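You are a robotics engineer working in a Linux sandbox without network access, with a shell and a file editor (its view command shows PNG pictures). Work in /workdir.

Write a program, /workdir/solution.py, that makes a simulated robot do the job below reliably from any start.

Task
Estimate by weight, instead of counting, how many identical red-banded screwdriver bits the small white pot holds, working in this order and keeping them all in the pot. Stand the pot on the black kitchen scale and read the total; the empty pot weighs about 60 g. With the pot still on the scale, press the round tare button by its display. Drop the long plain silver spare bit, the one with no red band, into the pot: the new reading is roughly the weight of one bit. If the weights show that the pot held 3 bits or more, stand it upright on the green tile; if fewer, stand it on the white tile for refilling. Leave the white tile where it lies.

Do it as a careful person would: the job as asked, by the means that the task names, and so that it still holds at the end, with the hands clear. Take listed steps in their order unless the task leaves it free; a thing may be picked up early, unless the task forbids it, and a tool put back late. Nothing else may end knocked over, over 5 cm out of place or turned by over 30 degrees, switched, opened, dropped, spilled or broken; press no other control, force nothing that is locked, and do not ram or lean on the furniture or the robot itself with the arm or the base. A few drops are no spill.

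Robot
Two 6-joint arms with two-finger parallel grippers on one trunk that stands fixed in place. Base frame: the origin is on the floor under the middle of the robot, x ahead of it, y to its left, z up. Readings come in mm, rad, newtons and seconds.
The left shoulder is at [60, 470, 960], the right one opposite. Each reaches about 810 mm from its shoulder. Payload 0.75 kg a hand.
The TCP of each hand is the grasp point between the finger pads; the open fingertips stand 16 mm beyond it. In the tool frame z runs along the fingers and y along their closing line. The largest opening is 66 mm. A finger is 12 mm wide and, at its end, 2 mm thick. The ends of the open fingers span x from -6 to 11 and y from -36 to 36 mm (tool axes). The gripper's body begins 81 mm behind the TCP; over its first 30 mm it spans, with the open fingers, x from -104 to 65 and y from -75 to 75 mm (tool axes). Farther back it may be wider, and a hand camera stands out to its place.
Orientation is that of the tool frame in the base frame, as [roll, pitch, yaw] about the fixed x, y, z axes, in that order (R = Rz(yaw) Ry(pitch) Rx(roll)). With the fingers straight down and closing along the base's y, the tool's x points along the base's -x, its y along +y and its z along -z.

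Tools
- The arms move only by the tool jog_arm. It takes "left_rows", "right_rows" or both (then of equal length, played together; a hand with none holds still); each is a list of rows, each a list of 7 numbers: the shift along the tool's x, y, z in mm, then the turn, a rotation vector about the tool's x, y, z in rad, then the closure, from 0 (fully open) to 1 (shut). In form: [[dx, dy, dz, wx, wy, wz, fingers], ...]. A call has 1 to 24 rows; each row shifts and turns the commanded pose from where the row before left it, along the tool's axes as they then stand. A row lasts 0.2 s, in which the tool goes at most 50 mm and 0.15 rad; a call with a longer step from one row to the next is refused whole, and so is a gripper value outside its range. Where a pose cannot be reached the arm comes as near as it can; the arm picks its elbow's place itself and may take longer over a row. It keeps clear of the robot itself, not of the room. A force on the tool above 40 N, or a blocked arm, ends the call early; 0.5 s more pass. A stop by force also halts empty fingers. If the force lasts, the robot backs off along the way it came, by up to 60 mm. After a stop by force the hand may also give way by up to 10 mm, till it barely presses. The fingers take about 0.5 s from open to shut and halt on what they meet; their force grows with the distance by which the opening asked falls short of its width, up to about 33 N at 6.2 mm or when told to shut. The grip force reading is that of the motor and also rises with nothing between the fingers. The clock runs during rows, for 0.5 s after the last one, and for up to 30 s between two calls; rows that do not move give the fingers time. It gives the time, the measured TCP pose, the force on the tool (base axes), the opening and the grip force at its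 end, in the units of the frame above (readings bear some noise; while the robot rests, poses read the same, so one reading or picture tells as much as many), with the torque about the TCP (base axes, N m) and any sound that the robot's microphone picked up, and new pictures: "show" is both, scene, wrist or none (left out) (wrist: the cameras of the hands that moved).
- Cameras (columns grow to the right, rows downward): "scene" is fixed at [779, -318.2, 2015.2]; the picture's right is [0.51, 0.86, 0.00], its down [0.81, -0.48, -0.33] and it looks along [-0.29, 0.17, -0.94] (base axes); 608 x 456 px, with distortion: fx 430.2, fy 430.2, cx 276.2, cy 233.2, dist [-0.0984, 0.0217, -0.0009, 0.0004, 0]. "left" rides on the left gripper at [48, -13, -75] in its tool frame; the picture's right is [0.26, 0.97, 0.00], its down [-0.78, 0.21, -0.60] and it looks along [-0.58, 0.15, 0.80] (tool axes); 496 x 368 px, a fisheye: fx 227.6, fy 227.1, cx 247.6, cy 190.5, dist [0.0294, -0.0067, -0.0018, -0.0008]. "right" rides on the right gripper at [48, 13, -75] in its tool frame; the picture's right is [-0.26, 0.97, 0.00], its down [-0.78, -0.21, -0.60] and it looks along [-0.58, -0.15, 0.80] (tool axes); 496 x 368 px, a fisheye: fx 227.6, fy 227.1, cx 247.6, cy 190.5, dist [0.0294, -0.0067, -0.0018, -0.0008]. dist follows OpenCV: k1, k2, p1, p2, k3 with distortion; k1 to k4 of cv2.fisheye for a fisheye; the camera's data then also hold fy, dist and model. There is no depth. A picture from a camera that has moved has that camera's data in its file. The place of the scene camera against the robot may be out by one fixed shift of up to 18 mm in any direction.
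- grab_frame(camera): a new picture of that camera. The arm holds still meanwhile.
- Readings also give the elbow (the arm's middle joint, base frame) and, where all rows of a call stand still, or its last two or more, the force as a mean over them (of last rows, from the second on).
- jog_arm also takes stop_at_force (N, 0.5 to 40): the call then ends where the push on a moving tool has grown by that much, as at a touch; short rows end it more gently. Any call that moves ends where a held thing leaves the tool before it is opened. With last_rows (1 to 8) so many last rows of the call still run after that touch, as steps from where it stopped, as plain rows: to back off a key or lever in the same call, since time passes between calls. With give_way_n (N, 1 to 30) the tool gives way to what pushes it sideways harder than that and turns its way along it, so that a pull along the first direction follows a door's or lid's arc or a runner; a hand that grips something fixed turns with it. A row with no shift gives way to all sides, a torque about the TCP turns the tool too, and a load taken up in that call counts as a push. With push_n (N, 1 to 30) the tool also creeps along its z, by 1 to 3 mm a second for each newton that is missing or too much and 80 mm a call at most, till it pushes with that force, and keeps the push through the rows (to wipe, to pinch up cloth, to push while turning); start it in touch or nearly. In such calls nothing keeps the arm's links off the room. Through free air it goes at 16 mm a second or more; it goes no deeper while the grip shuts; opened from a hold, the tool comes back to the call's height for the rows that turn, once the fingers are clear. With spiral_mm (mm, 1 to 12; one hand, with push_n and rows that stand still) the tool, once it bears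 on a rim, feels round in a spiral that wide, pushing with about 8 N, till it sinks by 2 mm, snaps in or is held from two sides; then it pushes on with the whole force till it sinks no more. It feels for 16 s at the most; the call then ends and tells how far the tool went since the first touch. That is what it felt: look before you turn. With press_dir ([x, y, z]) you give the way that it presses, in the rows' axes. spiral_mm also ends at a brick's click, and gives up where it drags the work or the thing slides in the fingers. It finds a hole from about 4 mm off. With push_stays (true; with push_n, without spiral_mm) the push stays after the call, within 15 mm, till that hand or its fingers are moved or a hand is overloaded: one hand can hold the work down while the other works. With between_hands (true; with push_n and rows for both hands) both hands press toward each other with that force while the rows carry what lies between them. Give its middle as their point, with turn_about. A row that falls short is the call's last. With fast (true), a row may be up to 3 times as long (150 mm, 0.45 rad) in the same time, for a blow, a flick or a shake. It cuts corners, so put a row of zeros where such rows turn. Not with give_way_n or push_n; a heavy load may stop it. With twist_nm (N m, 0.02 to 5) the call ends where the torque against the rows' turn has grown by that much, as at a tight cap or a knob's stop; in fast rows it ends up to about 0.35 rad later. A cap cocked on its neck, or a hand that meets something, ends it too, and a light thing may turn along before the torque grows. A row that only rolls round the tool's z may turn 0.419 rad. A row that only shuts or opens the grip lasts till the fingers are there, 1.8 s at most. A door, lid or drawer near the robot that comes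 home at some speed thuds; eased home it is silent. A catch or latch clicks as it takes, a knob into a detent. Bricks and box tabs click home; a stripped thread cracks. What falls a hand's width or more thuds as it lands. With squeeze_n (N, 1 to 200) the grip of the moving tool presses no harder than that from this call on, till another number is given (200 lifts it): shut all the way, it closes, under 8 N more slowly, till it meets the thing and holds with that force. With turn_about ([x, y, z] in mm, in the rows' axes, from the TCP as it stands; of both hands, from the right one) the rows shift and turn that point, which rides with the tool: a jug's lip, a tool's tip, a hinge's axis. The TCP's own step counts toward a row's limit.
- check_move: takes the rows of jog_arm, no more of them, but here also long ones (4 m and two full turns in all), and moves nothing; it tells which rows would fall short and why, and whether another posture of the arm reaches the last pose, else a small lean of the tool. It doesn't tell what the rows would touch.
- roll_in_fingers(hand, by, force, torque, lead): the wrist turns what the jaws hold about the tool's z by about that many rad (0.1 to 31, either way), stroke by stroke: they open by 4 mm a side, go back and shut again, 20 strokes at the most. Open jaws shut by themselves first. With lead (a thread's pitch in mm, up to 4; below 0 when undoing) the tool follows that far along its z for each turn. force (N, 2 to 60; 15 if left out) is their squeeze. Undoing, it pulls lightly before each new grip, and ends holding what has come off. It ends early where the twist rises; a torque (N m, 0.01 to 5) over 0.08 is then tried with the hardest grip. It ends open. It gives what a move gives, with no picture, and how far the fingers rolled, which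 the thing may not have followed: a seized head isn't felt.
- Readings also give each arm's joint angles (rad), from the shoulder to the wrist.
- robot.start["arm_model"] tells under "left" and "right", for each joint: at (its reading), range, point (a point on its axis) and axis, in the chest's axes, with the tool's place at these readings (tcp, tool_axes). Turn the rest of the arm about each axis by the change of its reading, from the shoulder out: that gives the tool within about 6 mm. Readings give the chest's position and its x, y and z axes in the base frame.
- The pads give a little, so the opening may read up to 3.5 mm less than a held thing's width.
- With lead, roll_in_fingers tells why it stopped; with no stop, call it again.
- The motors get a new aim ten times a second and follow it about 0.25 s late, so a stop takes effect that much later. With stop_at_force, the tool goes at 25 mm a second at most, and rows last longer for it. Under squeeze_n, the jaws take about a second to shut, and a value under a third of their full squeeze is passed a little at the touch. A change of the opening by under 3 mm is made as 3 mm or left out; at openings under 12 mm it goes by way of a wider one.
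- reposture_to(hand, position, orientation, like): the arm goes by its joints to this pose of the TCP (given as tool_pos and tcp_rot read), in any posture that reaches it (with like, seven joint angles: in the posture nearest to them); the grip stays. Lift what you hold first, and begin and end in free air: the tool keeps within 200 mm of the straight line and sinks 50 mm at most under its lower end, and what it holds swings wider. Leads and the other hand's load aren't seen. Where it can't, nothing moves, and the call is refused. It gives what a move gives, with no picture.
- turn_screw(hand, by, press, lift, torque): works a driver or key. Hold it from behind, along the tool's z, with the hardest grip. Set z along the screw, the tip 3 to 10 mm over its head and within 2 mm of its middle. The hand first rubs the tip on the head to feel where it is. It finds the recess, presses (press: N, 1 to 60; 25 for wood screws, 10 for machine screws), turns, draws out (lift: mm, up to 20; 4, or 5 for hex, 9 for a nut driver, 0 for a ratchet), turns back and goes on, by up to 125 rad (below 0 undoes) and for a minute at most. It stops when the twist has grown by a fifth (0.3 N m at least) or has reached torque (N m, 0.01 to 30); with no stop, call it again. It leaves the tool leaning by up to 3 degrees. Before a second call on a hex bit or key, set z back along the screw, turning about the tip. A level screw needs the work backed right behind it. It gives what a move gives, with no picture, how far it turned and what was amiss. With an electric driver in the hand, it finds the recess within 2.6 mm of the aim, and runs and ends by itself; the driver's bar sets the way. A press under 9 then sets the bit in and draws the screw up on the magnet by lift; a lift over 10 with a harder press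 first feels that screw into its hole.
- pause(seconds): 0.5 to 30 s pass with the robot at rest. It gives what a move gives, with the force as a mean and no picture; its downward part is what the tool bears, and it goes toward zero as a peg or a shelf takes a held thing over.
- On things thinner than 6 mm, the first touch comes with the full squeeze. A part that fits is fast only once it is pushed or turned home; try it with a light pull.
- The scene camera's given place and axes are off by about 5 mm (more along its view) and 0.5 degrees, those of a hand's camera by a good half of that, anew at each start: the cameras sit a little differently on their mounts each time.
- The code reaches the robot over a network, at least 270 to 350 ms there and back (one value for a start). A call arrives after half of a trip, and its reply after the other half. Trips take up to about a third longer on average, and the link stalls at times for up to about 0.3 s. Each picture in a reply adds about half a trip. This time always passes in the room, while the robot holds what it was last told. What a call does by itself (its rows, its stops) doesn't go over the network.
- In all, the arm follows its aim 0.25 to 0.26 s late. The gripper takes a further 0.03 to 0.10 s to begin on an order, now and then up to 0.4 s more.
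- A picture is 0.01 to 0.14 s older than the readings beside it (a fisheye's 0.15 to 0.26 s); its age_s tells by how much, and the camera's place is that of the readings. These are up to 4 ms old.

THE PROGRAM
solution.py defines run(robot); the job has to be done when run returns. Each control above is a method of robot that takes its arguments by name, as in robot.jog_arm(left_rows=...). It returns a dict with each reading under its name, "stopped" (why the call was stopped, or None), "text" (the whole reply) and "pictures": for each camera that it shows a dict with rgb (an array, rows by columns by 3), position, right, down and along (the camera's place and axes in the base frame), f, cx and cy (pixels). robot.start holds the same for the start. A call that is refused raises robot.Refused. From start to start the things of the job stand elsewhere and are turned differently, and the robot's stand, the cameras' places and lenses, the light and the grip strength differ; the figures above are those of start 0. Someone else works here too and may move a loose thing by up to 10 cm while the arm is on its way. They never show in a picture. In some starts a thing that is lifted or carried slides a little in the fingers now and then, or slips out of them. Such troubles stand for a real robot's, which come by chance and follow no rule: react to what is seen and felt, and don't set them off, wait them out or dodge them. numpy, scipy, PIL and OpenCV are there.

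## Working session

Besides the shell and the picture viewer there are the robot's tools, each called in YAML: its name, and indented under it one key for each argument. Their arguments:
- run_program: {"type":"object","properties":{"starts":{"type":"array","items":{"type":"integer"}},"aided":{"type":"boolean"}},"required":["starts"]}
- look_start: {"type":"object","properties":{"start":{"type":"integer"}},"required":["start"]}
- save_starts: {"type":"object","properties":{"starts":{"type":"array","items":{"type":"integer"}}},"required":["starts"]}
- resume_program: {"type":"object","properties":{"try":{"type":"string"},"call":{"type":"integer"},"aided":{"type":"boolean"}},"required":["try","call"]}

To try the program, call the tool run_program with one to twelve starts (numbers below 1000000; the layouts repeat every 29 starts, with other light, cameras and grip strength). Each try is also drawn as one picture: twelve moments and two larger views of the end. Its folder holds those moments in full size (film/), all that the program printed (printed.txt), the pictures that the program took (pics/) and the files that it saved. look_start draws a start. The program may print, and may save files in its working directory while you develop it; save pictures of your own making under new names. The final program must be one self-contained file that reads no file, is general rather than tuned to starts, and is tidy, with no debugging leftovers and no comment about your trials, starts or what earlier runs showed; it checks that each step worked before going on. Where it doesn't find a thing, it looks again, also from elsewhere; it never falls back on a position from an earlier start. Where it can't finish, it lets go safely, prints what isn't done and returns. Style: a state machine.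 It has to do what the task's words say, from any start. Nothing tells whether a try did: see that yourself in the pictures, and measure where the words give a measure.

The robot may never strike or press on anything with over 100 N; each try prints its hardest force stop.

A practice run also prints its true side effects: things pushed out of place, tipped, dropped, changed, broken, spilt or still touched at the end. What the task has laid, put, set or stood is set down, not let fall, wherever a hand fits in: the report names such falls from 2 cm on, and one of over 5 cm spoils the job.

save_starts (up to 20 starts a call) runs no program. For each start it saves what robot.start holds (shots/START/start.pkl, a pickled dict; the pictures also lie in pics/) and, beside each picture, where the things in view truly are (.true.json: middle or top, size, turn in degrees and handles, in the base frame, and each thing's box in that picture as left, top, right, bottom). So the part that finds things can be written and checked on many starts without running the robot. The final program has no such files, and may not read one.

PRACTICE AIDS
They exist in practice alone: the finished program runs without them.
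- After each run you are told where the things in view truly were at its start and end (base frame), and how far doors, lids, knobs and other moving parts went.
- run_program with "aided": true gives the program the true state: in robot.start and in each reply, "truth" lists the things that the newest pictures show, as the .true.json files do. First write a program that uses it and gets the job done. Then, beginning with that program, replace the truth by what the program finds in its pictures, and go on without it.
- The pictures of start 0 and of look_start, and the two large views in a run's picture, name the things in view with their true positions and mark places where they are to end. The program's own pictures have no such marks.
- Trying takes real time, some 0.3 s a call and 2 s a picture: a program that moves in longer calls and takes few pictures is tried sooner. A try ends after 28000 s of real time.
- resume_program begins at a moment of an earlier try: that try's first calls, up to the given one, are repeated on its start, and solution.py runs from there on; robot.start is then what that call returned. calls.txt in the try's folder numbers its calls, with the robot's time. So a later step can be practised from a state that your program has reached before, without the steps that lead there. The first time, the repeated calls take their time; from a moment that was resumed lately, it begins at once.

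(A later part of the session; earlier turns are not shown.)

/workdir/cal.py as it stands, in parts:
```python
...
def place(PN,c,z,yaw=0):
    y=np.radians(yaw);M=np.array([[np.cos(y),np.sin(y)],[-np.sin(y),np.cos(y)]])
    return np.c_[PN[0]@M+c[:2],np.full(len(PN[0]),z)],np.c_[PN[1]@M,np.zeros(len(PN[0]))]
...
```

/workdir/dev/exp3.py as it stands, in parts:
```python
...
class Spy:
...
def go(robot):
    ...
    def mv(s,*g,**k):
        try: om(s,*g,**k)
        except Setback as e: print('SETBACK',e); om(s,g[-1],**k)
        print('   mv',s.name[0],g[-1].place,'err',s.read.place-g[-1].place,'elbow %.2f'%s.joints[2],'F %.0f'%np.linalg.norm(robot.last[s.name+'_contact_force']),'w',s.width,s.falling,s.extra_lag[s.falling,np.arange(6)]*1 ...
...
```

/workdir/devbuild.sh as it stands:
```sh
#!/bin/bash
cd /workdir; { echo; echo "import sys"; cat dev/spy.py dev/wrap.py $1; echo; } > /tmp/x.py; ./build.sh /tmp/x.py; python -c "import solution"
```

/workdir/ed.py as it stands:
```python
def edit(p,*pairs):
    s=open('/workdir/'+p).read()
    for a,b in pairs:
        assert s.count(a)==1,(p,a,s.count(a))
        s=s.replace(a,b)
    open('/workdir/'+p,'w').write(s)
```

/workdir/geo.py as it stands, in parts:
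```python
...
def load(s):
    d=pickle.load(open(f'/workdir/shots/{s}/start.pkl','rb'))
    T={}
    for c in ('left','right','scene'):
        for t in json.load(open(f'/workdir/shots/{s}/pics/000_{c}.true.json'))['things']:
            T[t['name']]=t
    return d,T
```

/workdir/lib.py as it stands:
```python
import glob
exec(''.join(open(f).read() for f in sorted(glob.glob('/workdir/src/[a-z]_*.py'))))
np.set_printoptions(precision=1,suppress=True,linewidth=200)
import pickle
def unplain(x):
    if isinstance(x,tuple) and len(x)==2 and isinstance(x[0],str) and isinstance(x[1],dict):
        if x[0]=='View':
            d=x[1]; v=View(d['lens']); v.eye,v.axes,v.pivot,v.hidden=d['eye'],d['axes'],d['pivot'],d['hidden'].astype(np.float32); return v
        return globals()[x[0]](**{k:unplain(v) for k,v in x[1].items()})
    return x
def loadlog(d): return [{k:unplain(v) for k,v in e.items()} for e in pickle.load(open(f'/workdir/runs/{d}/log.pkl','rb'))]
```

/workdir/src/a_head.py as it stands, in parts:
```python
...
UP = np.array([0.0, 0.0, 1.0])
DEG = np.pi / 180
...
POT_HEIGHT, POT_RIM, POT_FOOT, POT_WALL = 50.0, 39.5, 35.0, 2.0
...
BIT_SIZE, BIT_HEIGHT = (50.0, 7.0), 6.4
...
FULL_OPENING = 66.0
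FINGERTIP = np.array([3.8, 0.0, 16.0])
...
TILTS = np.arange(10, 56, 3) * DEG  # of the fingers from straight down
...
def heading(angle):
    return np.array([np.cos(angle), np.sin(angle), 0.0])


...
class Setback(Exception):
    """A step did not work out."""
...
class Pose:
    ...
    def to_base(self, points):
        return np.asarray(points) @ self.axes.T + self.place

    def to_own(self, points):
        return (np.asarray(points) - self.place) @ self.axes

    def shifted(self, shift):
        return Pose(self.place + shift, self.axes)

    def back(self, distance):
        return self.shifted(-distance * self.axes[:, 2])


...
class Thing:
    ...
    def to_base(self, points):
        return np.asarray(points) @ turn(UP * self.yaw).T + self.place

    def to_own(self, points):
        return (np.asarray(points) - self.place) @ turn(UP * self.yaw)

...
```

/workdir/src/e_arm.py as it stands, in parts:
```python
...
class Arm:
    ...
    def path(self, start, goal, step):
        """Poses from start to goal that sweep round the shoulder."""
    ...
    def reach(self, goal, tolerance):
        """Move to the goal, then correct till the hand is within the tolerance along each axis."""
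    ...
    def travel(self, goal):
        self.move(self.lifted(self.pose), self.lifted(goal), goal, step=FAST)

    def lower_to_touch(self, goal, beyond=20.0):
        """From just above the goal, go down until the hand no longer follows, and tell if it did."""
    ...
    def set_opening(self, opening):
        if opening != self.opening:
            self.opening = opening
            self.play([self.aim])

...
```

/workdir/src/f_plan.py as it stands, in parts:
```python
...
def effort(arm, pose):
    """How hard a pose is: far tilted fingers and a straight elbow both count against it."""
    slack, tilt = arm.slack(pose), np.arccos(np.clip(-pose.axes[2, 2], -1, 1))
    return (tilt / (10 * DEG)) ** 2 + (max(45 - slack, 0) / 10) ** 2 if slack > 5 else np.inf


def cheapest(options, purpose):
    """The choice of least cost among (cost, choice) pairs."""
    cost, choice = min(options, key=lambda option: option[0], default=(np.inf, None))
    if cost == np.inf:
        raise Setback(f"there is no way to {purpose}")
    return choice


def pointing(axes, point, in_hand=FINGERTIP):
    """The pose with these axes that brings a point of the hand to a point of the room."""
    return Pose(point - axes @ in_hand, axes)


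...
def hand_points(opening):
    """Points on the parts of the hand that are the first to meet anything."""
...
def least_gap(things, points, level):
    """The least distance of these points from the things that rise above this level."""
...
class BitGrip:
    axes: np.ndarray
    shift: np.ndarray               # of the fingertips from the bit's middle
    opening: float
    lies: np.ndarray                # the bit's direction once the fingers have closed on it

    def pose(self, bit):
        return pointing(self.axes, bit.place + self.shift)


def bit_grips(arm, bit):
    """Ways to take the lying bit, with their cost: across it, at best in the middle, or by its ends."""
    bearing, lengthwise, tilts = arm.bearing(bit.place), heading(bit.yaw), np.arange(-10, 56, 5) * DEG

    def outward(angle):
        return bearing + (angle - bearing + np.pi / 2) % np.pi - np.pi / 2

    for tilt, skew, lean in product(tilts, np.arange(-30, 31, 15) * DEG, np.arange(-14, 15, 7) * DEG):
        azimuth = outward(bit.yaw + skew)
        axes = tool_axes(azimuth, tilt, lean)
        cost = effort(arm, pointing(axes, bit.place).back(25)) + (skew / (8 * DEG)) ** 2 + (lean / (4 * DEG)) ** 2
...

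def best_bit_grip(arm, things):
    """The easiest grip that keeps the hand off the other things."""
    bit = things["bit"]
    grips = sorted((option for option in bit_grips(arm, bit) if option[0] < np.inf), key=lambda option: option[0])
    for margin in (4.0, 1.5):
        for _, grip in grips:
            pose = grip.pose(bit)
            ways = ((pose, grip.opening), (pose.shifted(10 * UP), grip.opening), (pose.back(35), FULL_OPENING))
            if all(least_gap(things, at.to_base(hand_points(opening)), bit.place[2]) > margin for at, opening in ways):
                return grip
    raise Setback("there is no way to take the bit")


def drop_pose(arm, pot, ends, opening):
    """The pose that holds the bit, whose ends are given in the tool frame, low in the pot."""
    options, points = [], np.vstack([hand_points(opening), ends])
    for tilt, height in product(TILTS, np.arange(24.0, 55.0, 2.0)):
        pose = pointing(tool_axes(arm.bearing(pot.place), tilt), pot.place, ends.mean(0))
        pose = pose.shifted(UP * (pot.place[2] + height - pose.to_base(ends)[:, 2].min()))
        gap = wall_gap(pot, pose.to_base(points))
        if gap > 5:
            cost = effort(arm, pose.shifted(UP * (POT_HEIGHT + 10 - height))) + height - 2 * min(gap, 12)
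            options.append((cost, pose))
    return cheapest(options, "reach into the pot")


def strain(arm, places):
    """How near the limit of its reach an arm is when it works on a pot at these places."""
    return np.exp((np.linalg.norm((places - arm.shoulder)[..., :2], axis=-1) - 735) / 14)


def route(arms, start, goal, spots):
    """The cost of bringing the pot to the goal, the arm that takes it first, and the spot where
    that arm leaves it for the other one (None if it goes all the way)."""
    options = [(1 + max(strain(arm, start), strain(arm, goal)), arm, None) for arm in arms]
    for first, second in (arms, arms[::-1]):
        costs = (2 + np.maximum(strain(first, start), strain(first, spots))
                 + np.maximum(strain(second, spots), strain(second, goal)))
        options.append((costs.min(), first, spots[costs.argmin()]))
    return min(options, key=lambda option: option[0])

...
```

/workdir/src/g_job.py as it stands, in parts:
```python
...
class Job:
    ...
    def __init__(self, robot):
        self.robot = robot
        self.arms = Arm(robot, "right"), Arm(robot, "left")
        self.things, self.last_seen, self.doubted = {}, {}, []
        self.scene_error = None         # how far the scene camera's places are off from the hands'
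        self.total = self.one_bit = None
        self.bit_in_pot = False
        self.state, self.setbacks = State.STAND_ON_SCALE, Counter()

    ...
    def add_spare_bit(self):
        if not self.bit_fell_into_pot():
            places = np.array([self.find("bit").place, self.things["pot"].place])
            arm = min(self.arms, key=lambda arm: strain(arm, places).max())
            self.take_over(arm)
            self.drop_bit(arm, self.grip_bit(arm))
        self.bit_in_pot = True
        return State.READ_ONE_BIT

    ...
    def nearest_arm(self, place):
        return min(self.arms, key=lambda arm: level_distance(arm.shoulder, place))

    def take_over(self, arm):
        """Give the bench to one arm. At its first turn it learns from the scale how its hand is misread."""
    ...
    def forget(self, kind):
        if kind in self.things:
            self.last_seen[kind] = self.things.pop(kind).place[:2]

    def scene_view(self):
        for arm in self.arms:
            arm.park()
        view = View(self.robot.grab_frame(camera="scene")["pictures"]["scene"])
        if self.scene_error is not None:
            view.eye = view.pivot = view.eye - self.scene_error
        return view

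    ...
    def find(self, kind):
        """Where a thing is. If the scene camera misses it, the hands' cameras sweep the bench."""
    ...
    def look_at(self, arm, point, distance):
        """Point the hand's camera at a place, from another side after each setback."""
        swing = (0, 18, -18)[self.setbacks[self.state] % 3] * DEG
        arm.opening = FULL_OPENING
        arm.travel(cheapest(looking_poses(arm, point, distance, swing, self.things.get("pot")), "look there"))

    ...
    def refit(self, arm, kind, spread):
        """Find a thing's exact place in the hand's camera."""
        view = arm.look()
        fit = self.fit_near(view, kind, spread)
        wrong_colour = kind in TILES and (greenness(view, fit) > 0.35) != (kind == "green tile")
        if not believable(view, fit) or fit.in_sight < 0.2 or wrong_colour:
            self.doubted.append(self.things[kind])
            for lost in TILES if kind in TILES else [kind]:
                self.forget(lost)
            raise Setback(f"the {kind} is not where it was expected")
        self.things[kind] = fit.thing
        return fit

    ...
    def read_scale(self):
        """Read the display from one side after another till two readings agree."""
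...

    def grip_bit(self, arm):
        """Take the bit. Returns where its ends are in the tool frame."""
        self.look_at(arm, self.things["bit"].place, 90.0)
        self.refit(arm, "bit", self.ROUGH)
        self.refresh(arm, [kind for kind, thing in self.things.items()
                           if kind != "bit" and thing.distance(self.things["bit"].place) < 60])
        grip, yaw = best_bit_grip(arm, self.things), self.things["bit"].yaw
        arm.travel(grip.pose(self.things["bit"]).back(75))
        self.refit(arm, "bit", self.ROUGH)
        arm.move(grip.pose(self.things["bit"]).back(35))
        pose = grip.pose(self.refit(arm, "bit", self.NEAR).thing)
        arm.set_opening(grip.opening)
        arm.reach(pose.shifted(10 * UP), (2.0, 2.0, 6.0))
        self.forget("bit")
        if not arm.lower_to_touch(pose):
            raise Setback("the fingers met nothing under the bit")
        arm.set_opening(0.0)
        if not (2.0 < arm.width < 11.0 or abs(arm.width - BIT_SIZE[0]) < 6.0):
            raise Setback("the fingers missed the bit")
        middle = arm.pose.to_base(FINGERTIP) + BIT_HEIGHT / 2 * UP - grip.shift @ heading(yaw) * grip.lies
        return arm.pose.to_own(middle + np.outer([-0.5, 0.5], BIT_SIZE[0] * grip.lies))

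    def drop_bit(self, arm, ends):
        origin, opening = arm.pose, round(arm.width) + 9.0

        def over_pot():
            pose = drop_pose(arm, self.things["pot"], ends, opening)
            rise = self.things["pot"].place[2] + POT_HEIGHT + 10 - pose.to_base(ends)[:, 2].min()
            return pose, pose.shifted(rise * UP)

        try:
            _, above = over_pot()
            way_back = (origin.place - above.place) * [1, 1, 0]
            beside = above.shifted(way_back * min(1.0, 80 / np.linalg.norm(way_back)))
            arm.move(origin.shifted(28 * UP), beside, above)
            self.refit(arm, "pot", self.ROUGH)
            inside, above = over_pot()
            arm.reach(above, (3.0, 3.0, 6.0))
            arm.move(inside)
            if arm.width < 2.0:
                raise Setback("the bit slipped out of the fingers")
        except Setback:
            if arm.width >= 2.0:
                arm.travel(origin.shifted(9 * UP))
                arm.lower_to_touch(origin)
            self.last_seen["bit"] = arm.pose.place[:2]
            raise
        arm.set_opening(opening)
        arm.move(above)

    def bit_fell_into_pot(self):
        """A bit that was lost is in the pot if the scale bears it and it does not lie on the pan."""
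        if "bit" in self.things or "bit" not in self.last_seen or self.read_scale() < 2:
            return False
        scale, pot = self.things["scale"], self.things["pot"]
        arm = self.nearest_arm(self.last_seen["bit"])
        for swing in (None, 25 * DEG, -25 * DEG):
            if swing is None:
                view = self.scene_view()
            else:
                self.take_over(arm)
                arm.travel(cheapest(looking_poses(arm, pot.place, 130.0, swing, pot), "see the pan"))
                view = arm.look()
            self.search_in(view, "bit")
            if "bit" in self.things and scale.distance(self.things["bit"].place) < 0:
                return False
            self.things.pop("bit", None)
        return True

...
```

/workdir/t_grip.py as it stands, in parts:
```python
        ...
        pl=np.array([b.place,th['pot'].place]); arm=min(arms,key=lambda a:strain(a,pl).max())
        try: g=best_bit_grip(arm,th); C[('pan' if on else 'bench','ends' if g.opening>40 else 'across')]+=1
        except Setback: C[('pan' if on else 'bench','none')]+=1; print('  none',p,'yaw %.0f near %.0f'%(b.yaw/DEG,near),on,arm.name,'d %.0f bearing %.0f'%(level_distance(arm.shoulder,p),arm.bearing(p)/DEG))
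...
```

```bash
cd /workdir && grep -n -B16 -A6 "STOP" runs/011_start0/detail.txt | cut -c1-170; grep -n "w [3-9]\.[0-9]$" runs/011_start0/detail.txt | tail -22 | awk '{print $NF}' | tr '\n' ' '; cat > t2.py <<'E'
import pickle,glob,numpy as np
A=[]
for f in glob.glob('runs/*/mv.pkl'):
    for m in pickle.load(open(f,'rb')):
        if m['caller']!='lower_to_touch': A.append((m['q'][2],np.linalg.norm(m['F'])))
A=np.array(A)
for lo in np.arange(.3,1.8,.1):
    s=A[(A[:,0]>=lo)&(A[:,0]<lo+.1),1]
    if len(s): print('%.1f n=%d med %.0f max %.0f'%(lo,len(s),np.median(s),s.max()))
E
python t2.py; grep -h "force" runs/*/printed.txt | cut -c1-200 | head
```

```text
204-  OCR 0.97 3.91 0
205-      #205 l move [594.2 226.9 990. ] err [-0.9  0.  -4.2] el 0.82 tilt 19 F 8 w 66.1
206-      #206 l move [ 300.2  540.  1120.2] err [-0.1  0.4 -1.6] el 1.71 tilt 0 F 16 w 66.1
207-  SEARCH 54 scene bit [ 549.5 -198.2  860. ] [ 558. -213.  859.]
208-      #208 r move [ 545.8 -199.   950.7] err [-0.1  1.3 -2.4] el 1.00 tilt 10 F 7 w 66.1
209-  FIT 55 grip_bit bit sup 0.39 0.96 step [ 13.5 -15.    0. ] cam [0. 0. 0.] true [ 5.  -0.2  1. ] tilt 1
210-      #210 r move [ 551.3 -214.   950.3] err [-3.  -1.3 -2.4] el 0.98 tilt 7 F 9 w 66.1
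211-  FIT 56 grip_bit bit sup 0.59 0.96 step [0.  1.5 0. ] cam [0. 0. 0.] true [5.  1.2 1. ] tilt 1
212-      #212 r move [ 555.8 -210.6  910.6] err [-2.3 -1.8 -4. ] el 1.02 tilt 6 F 4 w 66.1
213-  FIT 57 grip_bit bit sup 0.60 0.93 step [-1.2  1.   0. ] cam [0. 0. 0.] true [3.8 2.2 1. ] tilt 1
214-      #215 r move [ 558.5 -208.   885.9] err [-0.6  1.2 -3.5] el 1.03 tilt 7 F 4 w 22.0
215-      #216 r lower_to_touch [ 558.5 -208.   876.9] err [0.5 2.1 0.1] el 1.03 tilt 7 F 16 w 22.4
216-      #217 r lower_to_touch [ 558.5 -208.   872.9] err [0.  2.1 4.4] el 1.06 tilt 8 F 25 w 22.0
217-      #219 r move [ 558.5 -206.6  886.2] err [-0.7 -1.4  2.5] el 1.05 tilt 8 F 8 w 4.9
218-      #220 r lower_to_touch [ 558.5 -206.6  878.2] err [-1.2 -1.   2.6] el 1.06 tilt 8 F 9 w 4.9
219-      #221 r lower_to_touch [ 558.5 -206.6  874.2] err [-1.4 -0.5  3.7] el 1.07 tilt 8 F 22 w 3.8
220:[471] STOP right stopped in row 1 (right hand): the held thing left the tool; the commanded pose is now the measured one el 1.05 w 0.0 [-21.4, -12.6, -0.4]
221-[471] Setback while trying to drop the spare bit into the pot: the right arm was stopped: stopped in row 1 (right hand): the held thing left the tool; the commanded p
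222-      #225 r move [ 547.7 -210.3  990. ] err [3.8 2.2 5.3] el 0.87 tilt 10 F 10 w 14.0
223-      #226 r move [ 300.2 -540.  1120.2] err [0.6 0.  5. ] el 1.71 tilt 1 F 14 w 66.1
224-      #227 l move [610.1 229.5 947.9] err [ -2.7   2.  -15.8] el 0.93 tilt 18 F 26 w 66.1
225-  FIT 58 read_scale scale sup 0.98 0.59 step [ 1.2 -0.3 -1. ] cam [-0.2 -0.   0. ] true [ 3.2  5.3 -2.7] tilt 0
226-  OCR 0.97 4.04 0
5.2 5.2 5.2 5.2 5.2 4.5 5.2 5.2 5.2 5.2 5.2 5.2 5.2 5.2 5.2 4.9 4.9 3.8 4.5 4.5 4.5 4.5 0.4 n=4 med 12 max 35
0.5 n=1 med 30 max 30
0.6 n=13 med 33 max 38
0.7 n=39 med 26 max 37
0.8 n=163 med 25 max 37
0.9 n=164 med 23 max 31
1.0 n=163 med 22 max 31
1.1 n=64 med 22 max 30
1.2 n=40 med 21 max 25
1.3 n=17 med 11 max 23
1.4 n=17 med 9 max 23
1.5 n=8 med 16 max 21
1.6 n=23 med 14 max 16
1.7 n=107 med 14 max 16
left_contact_force: [6.1, -11.1, 8.7]
left_mean force: [6.32, -12.06, 8.6]
left_grasp_force: 0.1
right_contact_force: [1.9, 1.7, 2.9]
right_mean force: [1.71, 1.97, 3.52]
right_grasp_force: 0.0
dict_keys(['stopped', 'text', 'clock', 'left_tool_pos', 'left_tcp_rot', 'left_contact_force', 'left_mean force', 'left_torque', 'left_width', 'left_grasp_force', 'left_joint angles', 'left_elbow', 'ri
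rnd stopped in row 5 (right hand): the force on the tool passed its limit at 40 N (the readings are from after the stop); the commanded pose is now the measured one clock: 13.0
left_contact_force: [-0.1, 0.8, 1.2]
left_mean force: [8.04, 2.06, 3.38]
```

```bash
cd /workdir && cat > /tmp/e.py <<'E'
import sys; sys.path.insert(0,'/workdir')
from ed import edit
edit('src/f_plan.py',
('''    return (tilt / (10 * DEG)) ** 2 + (max(45 - slack, 0) / 10) ** 2 if slack > 5 else np.inf
''','''    stretch = max(45 - slack, 0) / 10
    return (tilt / (10 * DEG)) ** 2 + stretch ** 2 + stretch ** 4 / 2 if slack > 5 else np.inf
'''),
('''    lies: np.ndarray                # the bit's direction once the fingers have closed on it

    def pose(self, bit):
        return pointing(self.axes, bit.place + self.shift)
''','''    lies: np.ndarray                # the bit's direction once the fingers have closed on it

    def pose(self, bit):
        return pointing(self.axes, bit.place + self.shift)

    @property
    def ends(self):
        """Where the held bit's ends are in the tool frame."""
        along = np.array([-0.5, 0.5]) * BIT_SIZE[0] - self.shift @ self.lies
        return FINGERTIP + (np.outer(along, self.lies) + BIT_HEIGHT / 2 * UP) @ self.axes

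    @property
    def release(self):
        """The opening at which the bit is let go."""
        return min(self.opening - 2.0, 15.0) if self.opening < BIT_SIZE[0] else BIT_SIZE[0] + 8.0
'''),
('''def best_bit_grip(arm, things):
    """The easiest grip that keeps the hand off the other things."""
    bit = things["bit"]
    grips = sorted((option for option in bit_grips(arm, bit) if option[0] < np.inf), key=lambda option: option[0])
    for margin in (4.0, 1.5):
        for _, grip in grips:
            pose = grip.pose(bit)
            ways = ((pose, grip.opening), (pose.shifted(10 * UP), grip.opening), (pose.back(35), FULL_OPENING))
            if all(least_gap(things, at.to_base(hand_points(opening)), bit.place[2]) > margin for at, opening in ways):
                return grip
    raise Setback("there is no way to take the bit")


def drop_pose(arm, pot, ends, opening):
    """The pose that holds the bit, whose ends are given in the tool frame, low in the pot."""
    options, points = [], np.vstack([hand_points(opening), ends])
    for tilt, height in product(TILTS, np.arange(24.0, 55.0, 2.0)):
''','''def drop_poses(arm, pot, grip):
    """Poses that hold the bit low in the pot, with their cost."""
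    ends = grip.ends
    points = np.vstack([hand_points(grip.release), ends])
    for tilt, height in product(np.arange(10, 80, 4) * DEG, np.arange(24.0, 55.0, 3.0)):
'''),
('''        if gap > 5:
            cost = effort(arm, pose.shifted(UP * (POT_HEIGHT + 10 - height))) + height - 2 * min(gap, 12)
            options.append((cost, pose))
    return cheapest(options, "reach into the pot")
''','''        cost = effort(arm, pose.shifted(UP * (POT_HEIGHT + 10 - height))) + height - 2 * min(gap, 12)
        if gap > 5 and cost < np.inf:
            yield cost, pose


def best_bit_grip(arms, things):
    """The easiest arm and grip that keep the hand off the other things and get the bit into the pot."""
    bit, pot = things["bit"], things["pot"]
    options = [(cost + strain(arm, pot.place), arm, grip) for arm in arms for cost, grip in bit_grips(arm, bit)]
    options = sorted((option for option in options if option[0] < np.inf), key=lambda option: option[0])
    for margin in (4.0, 1.5):
        for _, arm, grip in options:
            pose = grip.pose(bit)
            ways = ((pose, grip.opening), (pose.shifted(10 * UP), grip.opening), (pose.back(35), FULL_OPENING))
            if (all(least_gap(things, at.to_base(hand_points(opening)), bit.place[2]) > margin for at, opening in ways)
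                    and any(drop_poses(arm, pot, grip))):
                return arm, grip
    raise Setback("there is no way to take the bit")
'''))
edit('src/g_job.py',
('''        self.bit_in_pot = False
        self.state,''','''        self.bit_in_pot = self.bit_slipped = False
        self.state,'''),
('''        if not self.bit_fell_into_pot():
            places = np.array([self.find("bit").place, self.things["pot"].place])
            arm = min(self.arms, key=lambda arm: strain(arm, places).max())
            self.take_over(arm)
            self.drop_bit(arm, self.grip_bit(arm))
''','''        if not (self.bit_slipped and self.bit_fell_into_pot()):
            self.bit_slipped = False
            self.drop_bit(*self.grip_bit())
'''),
('''    def grip_bit(self, arm):
        """Take the bit. Returns where its ends are in the tool frame."""
        self.look_at(arm, self.things["bit"].place, 90.0)
''','''    def grip_bit(self):
        """Take the bit. Returns the arm that holds it and its grip."""
        arm = self.nearest_arm(self.find("bit").place)
        self.take_over(arm)
        self.look_at(arm, self.things["bit"].place, 90.0)
'''),
('''        grip, yaw = best_bit_grip(arm, self.things), self.things["bit"].yaw
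''','''        arm, grip = best_bit_grip(self.arms, self.things)
        self.take_over(arm)
'''),
('''        self.forget("bit")
        if not arm.lower_to_touch(pose):
            raise Setback("the fingers met nothing under the bit")
        arm.set_opening(0.0)
        if not (2.0 < arm.width < 11.0 or abs(arm.width - BIT_SIZE[0]) < 6.0):
            raise Setback("the fingers missed the bit")
        middle = arm.pose.to_base(FINGERTIP) + BIT_HEIGHT / 2 * UP - grip.shift @ heading(yaw) * grip.lies
        return arm.pose.to_own(middle + np.outer([-0.5, 0.5], BIT_SIZE[0] * grip.lies))

    def drop_bit(self, arm, ends):
        origin, opening = arm.pose, round(arm.width) + 9.0

        def over_pot():
            pose = drop_pose(arm, self.things["pot"], ends, opening)
            rise = self.things["pot"].place[2] + POT_HEIGHT + 10 - pose.to_base(ends)[:, 2].min()
''','''        if arm.lower_to_touch(pose):
            arm.set_opening(0.0)
        if arm.opening or not (2.0 < arm.width < 11.0 or abs(arm.width - BIT_SIZE[0]) < 6.0):
            self.doubt("bit")
            raise Setback("the fingers missed the bit")
        self.forget("bit")
        return arm, grip

    def drop_bit(self, arm, grip):
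        origin = arm.pose

        def over_pot():
            pose = cheapest(drop_poses(arm, self.things["pot"], grip), "reach into the pot")
            rise = self.things["pot"].place[2] + POT_HEIGHT + 10 - pose.to_base(grip.ends)[:, 2].min()
'''),
('''            if arm.width >= 2.0:
                arm.travel(origin.shifted(9 * UP))
                arm.lower_to_touch(origin)
            self.last_seen["bit"] = arm.pose.place[:2]
            raise
        arm.set_opening(opening)
''','''            self.bit_slipped = True
            if arm.width >= 2.0:
                arm.travel(origin.shifted(15 * UP))
                arm.reach(origin.shifted(3 * UP), (3.0, 3.0, 2.0))
            self.last_seen["bit"] = arm.pose.place[:2]
            raise
        arm.set_opening(grip.release)
'''),
('''        if "bit" in self.things or "bit" not in self.last_seen or self.read_scale() < 2:
            return False
''','''        if self.read_scale() < 2:
            return False
'''),
('''    def scene_view(self):''','''    def doubt(self, kind):
        """Forget a thing that a closer look denied; the two tiles may have been mixed up."""
        self.doubted.append(self.things[kind])
        for lost in TILES if kind in TILES else [kind]:
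            self.forget(lost)

    def scene_view(self):'''),
('''            self.doubted.append(self.things[kind])
            for lost in TILES if kind in TILES else [kind]:
                self.forget(lost)
            raise Setback(f"the {kind} is not where''','''            self.doubt(kind)
            raise Setback(f"the {kind} is not where'''))
E
python /tmp/e.py && ./devbuild.sh && sed -i 's/pl=np.array.*$/t1=time.time()/; s/try: g=best_bit_grip(arm,th); C\[(/try: arm,g=best_bit_grip(arms,th); C[(arm.name,/; s/,arm.name,.d %.0f bearing.*$/)/' t_grip.py && python t_grip.py
```

```text
  none [ 687.7 -160.9  878. ] yaw 0 near 2 True
  none [ 696.4 -183.4  878. ] yaw 117 near 24 True
  none [ 686.2 -134.5  878. ] yaw 3 near 1 True
  none [ 692.1 -141.9  878. ] yaw 135 near 18 True
-132 {('right', 'bench', 'across'): 18, ('pan', 'none'): 4, ('right', 'pan', 'across'): 17, ('right', 'pan', 'ends'): 1} 0.1880808651447296
  none [669. -59. 878.] yaw 124 near 24 True
  none [637.7 -58.5 878. ] yaw 20 near 2 True
  none [641.9 -92.4 878. ] yaw 132 near 14 True
  none [645.2 -42.2 878. ] yaw 122 near 2 True
  none [676.6 -32.4 878. ] yaw 9 near 21 True
  none [622.9 -65.9 878. ] yaw 27 near 5 True
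  none [671.8 -33.5 878. ] yaw 14 near 16 True
-36 {('right', 'bench', 'across'): 19, ('right', 'pan', 'across'): 13, ('pan', 'none'): 7, ('left', 'pan', 'across'): 1} 0.17776139378547667
  none [628.   -7.9 860. ] yaw 124 near 10 False
  none [644.2  30.7 878. ] yaw 144 near 18 True
  none [639.6  89.4 878. ] yaw 104 near 7 True
  none [608.   40.5 878. ] yaw 160 near 5 True
  none [651.   42.7 878. ] yaw 148 near 14 True
  none [667.2  91.3 878. ] yaw 19 near 14 True
  none [640.   51.6 878. ] yaw 119 near 2 True
  none [675.4  15.5 860. ] yaw 168 near 2 False
  none [671.9  85.4 878. ] yaw 24 near 21 True
  none [640.3  78.7 878. ] yaw 72 near 12 True
133 {('right', 'bench', 'across'): 11, ('bench', 'none'): 2, ('left', 'pan', 'across'): 5, ('left', 'bench', 'across'): 9, ('pan', 'none'): 8, ('right', 'pan', 'across'): 5} 0.13192678093910218
```

run_program:
  starts: [0,7,3,8,10,24]
  aided: true

```text
start 0: the program ran to its end; ended at 435 s after 197 calls; force stops 0; side effects: none; picture: runs/012_start0/film.png
truly, at the start (base frame, mm): glue pot middle [608.0, -70.0, 885.0], turned -51.0 degrees; kitchen scale pan top [620.0, 115.0, 878.0], turned 180.0 degrees; kitchen scale tare button middle [565.0, 219.0, 879.0], slid to -0.0 (shut 0.0, open 2.0); long driver bit middle [532.0, -221.0, 863.0], turned 104.0 degrees; green subway tile middle [632.0, 408.0, 864.0], turned 65.0 degrees; white subway tile middle [624.0, -375.0, 864.0], turned -8.0 degrees; kitchen scale middle [620.0, 133.0, 869.0], turned 180.0 degrees; driver bit middle [597.0, -73.0, 873.0], turned -51.0 degrees; driver bit middle [605.0, -66.0, 873.0], turned -51.0 degrees; driver bit middle [614.0, -60.0, 873.0], turned -51.0 degrees
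truly, at the end (base frame, mm): glue pot middle [590.0, 94.0, 903.0], turned -34.0 degrees; kitchen scale pan top [620.0, 115.0, 878.0], turned 180.0 degrees; kitchen scale tare button middle [565.0, 219.0, 879.0], slid to -0.0 (shut 0.0, open 2.0); long driver bit middle [590.0, -156.0, 863.0], turned 87.0 degrees; green subway tile middle [632.0, 408.0, 864.0], turned 65.0 degrees; white subway tile middle [624.0, -375.0, 864.0], turned -8.0 degrees
truly, parts that move: kitchen scale tare button slides from 0 (shut) to 2 (open) mm: -0 at the start, -0 to 2 on the way, -0 at the end; trim bench middle drawer slides from 0 (shut) to 360 (open) mm: 0 at the start, 0 to 0 on the way, 0 at the end; trim bench right drawer slides from 0 (shut) to 360 (open) mm: 0 at the start, 0 to 0 on the way, 0 at the end
[98] The pot with its bits weighs 126 g.
[140] Setback while trying to drop the spare bit into the pot: the bit is not where it was expected.
[184] Setback while trying to drop the spare bit into the pot: a joint of the right arm is at its limit.
[246] Setback while trying to drop the spare bit into the pot: a joint of the right arm is at its limit.
[309] Setback while trying to drop the spare bit into the pot: a joint of the right arm is at its limit.
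[361] Setback while trying to drop the spare bit into the pot: the fingers missed the bit.
[382] Setback while trying to drop the spare bit into the pot: the bit is not where it was expected.
[426] Setback while trying to drop the spare bit into the pot: a joint of the right arm is at its limit.
[435] Not done: drop the spare bit into the pot; read the weight of one bit; stand the pot on its tile.

start 7: the program ran to its end; ended at 144 s after 71 calls; force stops 0; side effects: none; picture: runs/012_start7/film.png
truly, at the start (base frame, mm): glue pot middle [567.0, -33.0, 885.0], turned 179.0 degrees; kitchen scale pan top [620.0, 114.0, 878.0], turned 180.0 degrees; kitchen scale tare button middle [565.0, 218.0, 879.0], slid to -0.0 (shut 0.0, open 2.0); long driver bit middle [536.0, -185.0, 863.0], turned -143.0 degrees; green subway tile middle [622.0, 335.0, 864.0], turned 95.0 degrees; white subway tile middle [686.0, -412.0, 864.0], turned 71.0 degrees; kitchen scale middle [620.0, 132.0, 869.0], turned 180.0 degrees; driver bit middle [572.0, -22.0, 873.0], turned 179.0 degrees; driver bit middle [572.0, -33.0, 873.0], turned 179.0 degrees; driver bit middle [571.0, -44.0, 873.0], turned 179.0 degrees
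truly, at the end (base frame, mm): glue pot middle [594.0, 99.0, 903.0], turned -162.0 degrees; kitchen scale pan top [620.0, 114.0, 878.0], turned 180.0 degrees; kitchen scale tare button middle [565.0, 218.0, 879.0], slid to -0.0 (shut 0.0, open 2.0); long driver bit middle [608.0, 88.0, 891.0], turned -131.0 degrees; green subway tile middle [622.0, 335.0, 864.0], turned 95.0 degrees; white subway tile middle [686.0, -412.0, 864.0], turned 71.0 degrees; driver bit middle [597.0, 94.0, 886.0], turned -161.0 degrees; driver bit middle [594.0, 105.0, 889.0], turned -156.0 degrees; driver bit middle [596.0, 101.0, 885.0], turned -159.0 degrees; driver bit middle [587.0, 116.0, 885.0], turned -152.0 degrees; kitchen scale middle [620.0, 132.0, 869.0], turned 180.0 degrees; maple rail middle [850.0, 70.0, 869.0], turned -90.0 degrees; plastic glue scraper middle [920.0, 230.0, 867.0], turned 0.0 degrees; blue pipe stub middle [820.0, 370.0, 905.0], turned -90.0 degrees; patched panel middle [620.0, 630.0, 869.0], turned -90.0 degrees
truly, parts that move: kitchen scale tare button slides from 0 (shut) to 2 (open) mm: -0 at the start, -0 to 2 on the way, -0 at the end; trim bench middle drawer slides from 0 (shut) to 360 (open) mm: 0 at the start, 0 to 0 on the way, 0 at the end; trim bench right drawer slides from 0 (shut) to 360 (open) mm: 0 at the start, 0 to 0 on the way, 0 at the end
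 is at its limit.
[139] Setback while drawing back: a joint of the right arm is at its limit.
[141] Setback while drawing back: a joint of the right arm is at its limit.
[142] Setback while trying to drop the spare bit into the pot: a joint of the right arm is at its limit.
[144] Setback while drawing back: a joint of the right arm is at its limit.
[144] Setback while drawing back: a joint of the right arm is at its limit.
[144] Setback while drawing back: a joint of the right arm is at its limit.
[144] Setback while trying to drop the spare bit into the pot: a joint of the right arm is at its limit.
[144] Setback while drawing back: a joint of the right arm is at its limit.
[144] Setback while drawing back: a joint of the right arm is at its limit.
[144] Setback while drawing back: a joint of the right arm is at its limit.
[144] Setback while trying to drop the spare bit into the pot: a joint of the right arm is at its limit.
[144] Setback while drawing back: a joint of the right arm is at its limit.
[144] Setback while drawing back: a joint of the right arm is at its limit.
[144] Setback while drawing back: a joint of the right arm is at its limit.
[144] Setback while trying to drop the spare bit into the pot: a joint of the right arm is at its limit.
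[144] Setback while drawing back: a joint of the right arm is at its limit.
[144] Setback while drawing back: a joint of the right arm is at its limit.
[144] Setback while drawing back: a joint of the right arm is at its limit.
[144] Setback while trying to drop the spare bit into the pot: a joint of the right arm is at its limit.
[144] Setback while drawing back: a joint of the right arm is at its limit.
[144] Setback while drawing back: a joint of the right arm is at its limit.
[144] Setback while drawing back: a joint of the right arm is at its limit.
[144] Setback while trying to drop the spare bit into the pot: a joint of the right arm is at its limit.
[144] Setback while drawing back: a joint of the right arm is at its limit.
[144] Setback while drawing back: a joint of the right arm is at its limit.
[144] Setback while drawing back: a joint of the right arm is at its limit.
[144] Setback while drawing back: a joint of the right arm is at its limit.
[144] Setback while drawing back: a joint of the right arm is at its limit.
[144] Setback while drawing back: a joint of the right arm is at its limit.
[144] Not done: drop the spare bit into the pot; read the weight of one bit; stand the pot on its tile.

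start 3: the program ran to its end; ended at 221 s after 110 calls; force stops 1, the hardest at 40 N; side effects: none; picture: runs/012_start3/film.png
truly, at the start (base frame, mm): glue pot middle [702.0, -208.0, 885.0], turned -45.0 degrees; kitchen scale pan top [620.0, -41.0, 878.0], turned -180.0 degrees; kitchen scale tare button middle [565.0, 63.0, 879.0], slid to -0.0 (shut 0.0, open 2.0); long driver bit middle [643.0, -292.0, 863.0], turned 156.0 degrees; green subway tile middle [613.0, 195.0, 864.0], turned -138.0 degrees; white subway tile middle [574.0, -504.0, 864.0], turned 30.0 degrees; kitchen scale middle [620.0, -23.0, 869.0], turned -180.0 degrees
truly, at the end (base frame, mm): glue pot middle [603.0, 198.0, 893.0], turned -26.0 degrees; kitchen scale pan top [620.0, -41.0, 878.0], turned 180.0 degrees; kitchen scale tare button middle [565.0, 63.0, 879.0], slid to -0.0 (shut 0.0, open 2.0); long driver bit middle [598.0, 209.0, 884.0], turned -128.0 degrees; green subway tile middle [613.0, 195.0, 864.0], turned -138.0 degrees; white subway tile middle [574.0, -504.0, 864.0], turned 30.0 degrees; patched panel middle [620.0, 480.0, 869.0], turned -90.0 degrees
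truly, parts that move: kitchen scale tare button slides from 0 (shut) to 2 (open) mm: -0 at the start, -0 to 2 on the way, -0 at the end; trim bench middle drawer slides from 0 (shut) to 360 (open) mm: 0 at the start, 0 to 0 on the way, 0 at the end; trim bench right drawer slides from 0 (shut) to 360 (open) mm: 0 at the start, 0 to 0 on the way, 0 at the end; trim bench left drawer slides from 0 (shut) to 360 (open) mm: 0 at the start, 0 to 0 on the way, 0 at the end
[70] The pot with its bits weighs 126 g.
[113] Setback while trying to drop the spare bit into the pot: the bit is not where it was expected.
[148] STOP right stopped in row 1 (right hand): the force on the tool passed its limit at 40 N (the readings are from after the stop); the commanded pose is now the measured one el 0.81 w 10.1 [-0.7, -2.2, 4.1]
[179] One bit weighs 11 g, so the pot held about 6 bits.
[215] The pot stands on the green tile.
[221] Done.

start 8: the program ran to its end; ended at 318 s after 153 calls; force stops 0; side effects: none; picture: runs/012_start8/film.png
truly, at the start (base frame, mm): glue pot middle [568.0, -218.0, 885.0], turned 166.0 degrees; kitchen scale pan top [620.0, -60.0, 878.0], turned -180.0 degrees; kitchen scale tare button middle [565.0, 44.0, 879.0], slid to -0.0 (shut 0.0, open 2.0); long driver bit middle [512.0, -308.0, 863.0], turned 121.0 degrees; green subway tile middle [563.0, 342.0, 864.0], turned -23.0 degrees; white subway tile middle [578.0, -403.0, 864.0], turned -15.0 degrees; driver bit middle [570.0, -230.0, 873.0], turned 166.0 degrees; driver bit middle [572.0, -219.0, 873.0], turned 166.0 degrees; driver bit middle [575.0, -208.0, 873.0], turned 166.0 degrees; kitchen scale middle [620.0, -42.0, 869.0], turned -180.0 degrees
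truly, at the end (base frame, mm): glue pot middle [562.0, 346.0, 893.0], turned -138.0 degrees; kitchen scale pan top [620.0, -60.0, 878.0], turned 180.0 degrees; kitchen scale tare button middle [565.0, 44.0, 879.0], slid to -0.0 (shut 0.0, open 2.0); green subway tile middle [563.0, 342.0, 864.0], turned -23.0 degrees; white subway tile middle [578.0, -403.0, 864.0], turned -15.0 degrees; driver bit middle [551.0, 360.0, 881.0], turned -125.0 degrees; patched panel middle [620.0, 580.0, 869.0], turned -90.0 degrees
truly, parts that move: kitchen scale tare button slides from 0 (shut) to 2 (open) mm: -0 at the start, -0 to 2 on the way, -0 at the end; trim bench middle drawer slides from 0 (shut) to 360 (open) mm: 0 at the start, 0 to 0 on the way, 0 at the end; trim bench right drawer slides from 0 (shut) to 360 (open) mm: 0 at the start, 0 to 0 on the way, 0 at the end; trim bench left drawer slides from 0 (shut) to 360 (open) mm: 0 at the start, 0 to 0 on the way, 0 at the end
[70] The pot with its bits weighs 126 g.
[171] One bit weighs 11 g, so the pot held about 6 bits.
[212] Setback while trying to stand the pot on its tile: the green tile has been moved.
[263] Setback while trying to stand the pot on its tile: the green tile has been moved.
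[312] The pot stands on the green tile.
[318] Done.

start 10: the program ran to its end; ended at 238 s after 117 calls; force stops 0; side effects: none; picture: runs/012_start10/film.png
truly, at the start (base frame, mm): glue pot middle [680.0, -300.0, 885.0], turned -20.0 degrees; kitchen scale pan top [654.0, -98.0, 878.0], turned 180.0 degrees; kitchen scale tare button middle [599.0, 6.0, 879.0], slid to -0.0 (shut 0.0, open 2.0); long driver bit middle [560.0, -368.0, 863.0], turned -4.0 degrees; green subway tile middle [624.0, 177.0, 864.0], turned 3.0 degrees; white subway tile middle [569.0, -503.0, 864.0], turned 113.0 degrees
truly, at the end (base frame, mm): glue pot middle [628.0, 175.0, 893.0], turned 17.0 degrees; kitchen scale pan top [654.0, -97.0, 878.0], turned 180.0 degrees; kitchen scale tare button middle [599.0, 7.0, 879.0], slid to -0.0 (shut 0.0, open 2.0); long driver bit middle [628.0, 166.0, 887.0], turned 44.0 degrees; green subway tile middle [624.0, 177.0, 864.0], turned 3.0 degrees; white subway tile middle [569.0, -503.0, 864.0], turned 113.0 degrees; patched panel middle [620.0, 480.0, 869.0], turned -90.0 degrees
truly, parts that move: kitchen scale tare button slides from 0 (shut) to 2 (open) mm: -0 at the start, -0 to 1.7 on the way, -0 at the end; trim bench middle drawer slides from 0 (shut) to 360 (open) mm: 0 at the start, 0 to 0 on the way, 0 at the end; trim bench right drawer slides from 0 (shut) to 360 (open) mm: 0 at the start, 0 to 0 on the way, 0 at the end; trim bench left drawer slides from 0 (shut) to 360 (open) mm: 0 at the start, 0 to 0 on the way, 0 at the end
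[70] The pot with its bits weighs 126 g.
[157] One bit weighs 11 g, so the pot held about 6 bits.
[184] STOP right stopped in row 9 (right hand): the held thing left the tool; the commanded pose is now the measured one el 0.93 w 0.0 [-12.7, -12.8, -0.2]
[184] Setback while trying to stand the pot on its tile: the right arm was stopped: stopped in row 9 (right hand): the held thing left the tool; the commanded pose is now the measured one.
[231] The pot stands on the green tile.
[237] Done.

start 24: the program ran to its end; ended at 231 s after 122 calls; force stops 0; side effects: none; picture: runs/012_start24/film.png
truly, at the start (base frame, mm): glue pot middle [619.0, -381.0, 885.0], turned -90.0 degrees; kitchen scale pan top [620.0, -204.0, 878.0], turned 180.0 degrees; kitchen scale tare button middle [565.0, -100.0, 879.0], slid to -0.0 (shut 0.0, open 2.0); long driver bit middle [538.0, -460.0, 863.0], turned -123.0 degrees; green subway tile middle [611.0, 193.0, 864.0], turned -169.0 degrees; white subway tile middle [670.0, -530.0, 864.0], turned -33.0 degrees; driver bit middle [608.0, -377.0, 873.0], turned -90.0 degrees; kitchen scale middle [620.0, -186.0, 869.0], turned 180.0 degrees; driver bit middle [619.0, -377.0, 873.0], turned -90.0 degrees; patched panel middle [620.0, 480.0, 869.0], turned -90.0 degrees; driver bit middle [630.0, -377.0, 873.0], turned -90.0 degrees
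truly, at the end (base frame, mm): glue pot middle [612.0, 192.0, 893.0], turned -36.0 degrees; kitchen scale pan top [620.0, -204.0, 878.0], turned 180.0 degrees; kitchen scale tare button middle [565.0, -100.0, 879.0], slid to -0.0 (shut 0.0, open 2.0); long driver bit middle [606.0, 187.0, 887.0], turned -151.0 degrees; green subway tile middle [611.0, 193.0, 864.0], turned -169.0 degrees; white subway tile middle [670.0, -530.0, 864.0], turned -33.0 degrees; patched panel middle [620.0, 480.0, 869.0], turned -90.0 degrees
truly, parts that move: kitchen scale tare button slides from 0 (shut) to 2 (open) mm: -0 at the start, -0 to 2 on the way, -0 at the end; trim bench middle drawer slides from 0 (shut) to 360 (open) mm: 0 at the start, 0 to 0 on the way, 0 at the end; trim bench right drawer slides from 0 (shut) to 360 (open) mm: 0 at the start, 0 to 0 on the way, 0 at the end; trim bench left drawer slides from 0 (shut) to 360 (open) mm: 0 at the start, 0 to 0 on the way, 0 at the end
[64] The pot with its bits weighs 126 g.
[140] One bit weighs 11 g, so the pot held about 6 bits.
[224] The pot stands on the green tile.
[231] Done.
```

```bash
cd /workdir && sed -n '/The pot with/,$p' runs/012_start7/detail.txt | cut -c1-170 | sed -n 16,44p; echo; grep -B14 -m1 "at its limit" runs/012_start0/detail.txt | cut -c1-170; grep -B14 -A4 -m1 "missed" runs/012_start0/detail.txt | cut -c1-170
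```

```text
  OCR 0.96 3.54 0
      #49 l move [584.7 219.7 990. ] err [ 0.7 -2.3  0.2] el 0.93 tilt 21 F 10 w 65.9
      #50 l move [ 300.   540.2 1120. ] err [-1.7 -2.1 -0.2] el 1.71 tilt 0 F 14 w 65.9
      #51 r move [ 529.2 -183.1  950.7] err [ 0.5  1.4 -1.9] el 1.02 tilt 10 F 9 w 65.9
  FIT 17 grip_bit bit sup 0.40 0.96 step [ 4.5 -4.5  0. ] cam [0. 0. 0.] true [ 0.9 -0.6  1. ] tilt 1
      #53 r move [ 533.7 -188.2  951. ] err [-0.7  1.1 -0.1] el 0.85 tilt 5 F 8 w 65.9
  FIT 18 grip_bit bit sup 0.39 0.97 step [0. 0. 0.] cam [0. 0. 0.] true [ 0.9 -0.6  1. ] tilt 1
      #55 r move [ 536.4 -186.   911.1] err [ 1.1 -0.3 -1.1] el 0.93 tilt 5 F 8 w 65.9
  FIT 19 grip_bit bit sup 0.42 0.94 step [ 0.2 -0.5  0. ] cam [0. 0. 0.] true [ 1.2 -1.1  1. ] tilt 1
      #58 r move [ 539.1 -184.7  886.3] err [-0.5 -0.6 -1.5] el 0.97 tilt 5 F 7 w 22.0
      #59 r lower_to_touch [ 539.1 -184.7  877.3] err [-0.1 -0.3 -1.8] el 0.98 tilt 5 F 8 w 22.0
      #60 r lower_to_touch [ 539.1 -184.7  873.3] err [0.2 0.2 1.8] el 0.99 tilt 5 F 16 w 22.0
      #61 r lower_to_touch [ 539.1 -184.7  869.3] err [0.9 0.5 5.4] el 0.99 tilt 5 F 22 w 22.0
[134] NOTE ["right hand out of reach, approached as far as the arm can: row 8 (row 8: the arm can't take that pose from this posture; short by 15.0 mm and 0.035 rad)"]
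      #64 r move [583.8  88.9 962.8] err [ -0.1 -16.3  -1.2] el 0.95 tilt 74 F 18 w 5.0
  FIT 20 drop_bit pot sup 0.68 0.74 step [-2.1  8.9  2.9] cam [ 0.2 -0.3 -0. ] true [-4.5  7.  -2.5] tilt 0
[136] NOTE ["right hand out of reach, approached as far as the arm can: row 1 (row 1: the arm can't take that pose from this posture; short by 4.0 mm and 0.087 rad)"]
      #66 r move [581.5  97.3 965.5] err [  2.  -24.6  -4.2] el 0.95 tilt 74 F 15 w 5.0
[136] Setback while trying to drop the spare bit into the pot: a joint of the right arm is at its limit.
[138] Setback while drawing back: a joint of the right arm is at its limit.
[139] Setback while drawing back: a joint of the right arm is at its limit.
[141] Setback while drawing back: a joint of the right arm is at its limit.
[142] Setback while trying to drop the spare bit into the pot: a joint of the right arm is at its limit.
[144] Setback while drawing back: a joint of the right arm is at its limit.
[144] Setback while drawing back: a joint of the right arm is at its limit.
[144] Setback while drawing back: a joint of the right arm is at its limit.
[144] Setback while trying to drop the spare bit into the pot: a joint of the right arm is at its limit.
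[144] Setback while drawing back: a joint of the right arm is at its limit.
[144] Setback while drawing back: a joint of the right arm is at its limit.

      #80 r move [ 300.2 -540.  1120.2] err [ 0.4 -0.1  1.6] el 1.71 tilt 0 F 15 w 65.8
  SEARCH 28 scene bit [ 582.5 -142.   860. ] [ 591. -157.  859.]
      #82 r move [ 571.  -155.8  949. ] err [-3.5 -3.  -8.3] el 0.92 tilt 18 F 24 w 65.8
  FIT 29 grip_bit bit sup 0.51 0.96 step [  7.5 -15.    0. ] cam [0. 0. 0.] true [-1.  0.  1.] tilt 1
      #84 r move [ 578.5 -184.2  946.2] err [ 1.1 -0.9 -5. ] el 0.88 tilt 21 F 10 w 65.8
  FIT 30 grip_bit bit sup 0.47 0.94 step [-0.8 -4.5  0. ] cam [0. 0. 0.] true [-1.8 -4.5  1. ] tilt 1
      #86 r move [ 582.8 -175.2  908.9] err [-1.6 -0.5 -4. ] el 0.94 tilt 21 F 9 w 65.8
  FIT 31 grip_bit bit sup 0.41 0.94 step [-2.  -0.5  0. ] cam [0. 0. 0.] true [-3.8 -5.   1. ] tilt 1
      #89 r move [ 585.2 -163.8  886.2] err [0.5 1.2 1.5] el 0.90 tilt 21 F 28 w 22.4
      #90 r lower_to_touch [ 585.2 -163.8  877.2] err [ 0.3 -0.6 -2.7] el 0.92 tilt 21 F 5 w 22.4
      #91 r lower_to_touch [ 585.2 -163.8  873.2] err [-0.8 -0.9  0.7] el 0.92 tilt 21 F 5 w 22.4
      #92 r lower_to_touch [ 585.2 -163.8  869.2] err [ 1.1 -0.2  4. ] el 0.92 tilt 21 F 13 w 22.4
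      #94 r move [ 585.5 -164.   887.2] err [1.8 1.1 0.5] el 0.88 tilt 21 F 28 w 5.2
      #95 r move [ 585.5 -164.   875.2] err [0.6 0.4 0.1] el 0.92 tilt 21 F 32 w 5.2
[184] Setback while trying to drop the spare bit into the pot: a joint of the right arm is at its limit.
      #153 l move [593.7 225.9 990. ] err [-0.7 -0.  -4.9] el 0.80 tilt 18 F 9 w 66.1
      #154 l move [ 300.2  540.  1120.2] err [-1.1  1.3  1.5] el 1.70 tilt 0 F 16 w 66.1
  SEARCH 46 scene bit [ 584.  -140.5  860. ] [ 593. -155.  858.]
      #156 r move [ 572.5 -154.3  949. ] err [-1.6  0.4 -2.5] el 0.87 tilt 18 F 21 w 66.1
  FIT 47 grip_bit bit sup 0.52 0.97 step [  7.5 -14.2   0. ] cam [0. 0. 0.] true [-1.5  0.2  2. ] tilt 60
      #158 r move [ 580.  -181.9  946.2] err [1.6 1.9 1. ] el 0.87 tilt 22 F 10 w 66.1
  FIT 48 grip_bit bit sup 0.46 0.95 step [ 0.  -5.2  0. ] cam [0. 0. 0.] true [-1.5 -5.   2. ] tilt 60
      #160 r move [ 585.  -173.7  908.9] err [0.8 0.4 0.4] el 0.90 tilt 21 F 6 w 66.1
  FIT 49 grip_bit bit sup 0.39 0.95 step [-2.   0.2  0. ] cam [0. 0. 0.] true [-3.5 -4.8  2. ] tilt 60
      #163 r move [ 587.4 -161.6  886.2] err [ 2.4 -0.7  2.8] el 0.86 tilt 21 F 29 w 22.0
      #164 r reach [ 587.4 -161.6  886.2] err [3.3 1.1 1.6] el 0.88 tilt 22 F 27 w 22.0
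      #165 r reach [ 587.4 -161.6  886.2] err [-0.4  0.1  0.6] el 0.88 tilt 21 F 32 w 22.0
      #166 r lower_to_touch [ 587.4 -161.6  877.2] err [-0.5  0.9  1.9] el 0.91 tilt 22 F 10 w 22.0
      #167 r lower_to_touch [ 587.4 -161.6  873.2] err [2.3 2.1 5.5] el 0.90 tilt 22 F 29 w 22.0
[361] Setback while trying to drop the spare bit into the pot: the fingers missed the bit.
      #170 r move [ 573.4 -199.7  990. ] err [ 1.7 -1.9  1.8] el 0.89 tilt 22 F 9 w 14.0
      #171 r move [ 300.2 -540.  1120.2] err [ 1.4 -1.1 -1.8] el 1.72 tilt 0 F 15 w 65.8
  SEARCH 50 scene bit [ 572. -466.  860.] [ 593. -155.  858.]
      #173 r move [ 568.4 -464.9  950.7] err [ 0.4 -2.1  2.9] el 1.33 tilt 11 F 7 w 65.8
```

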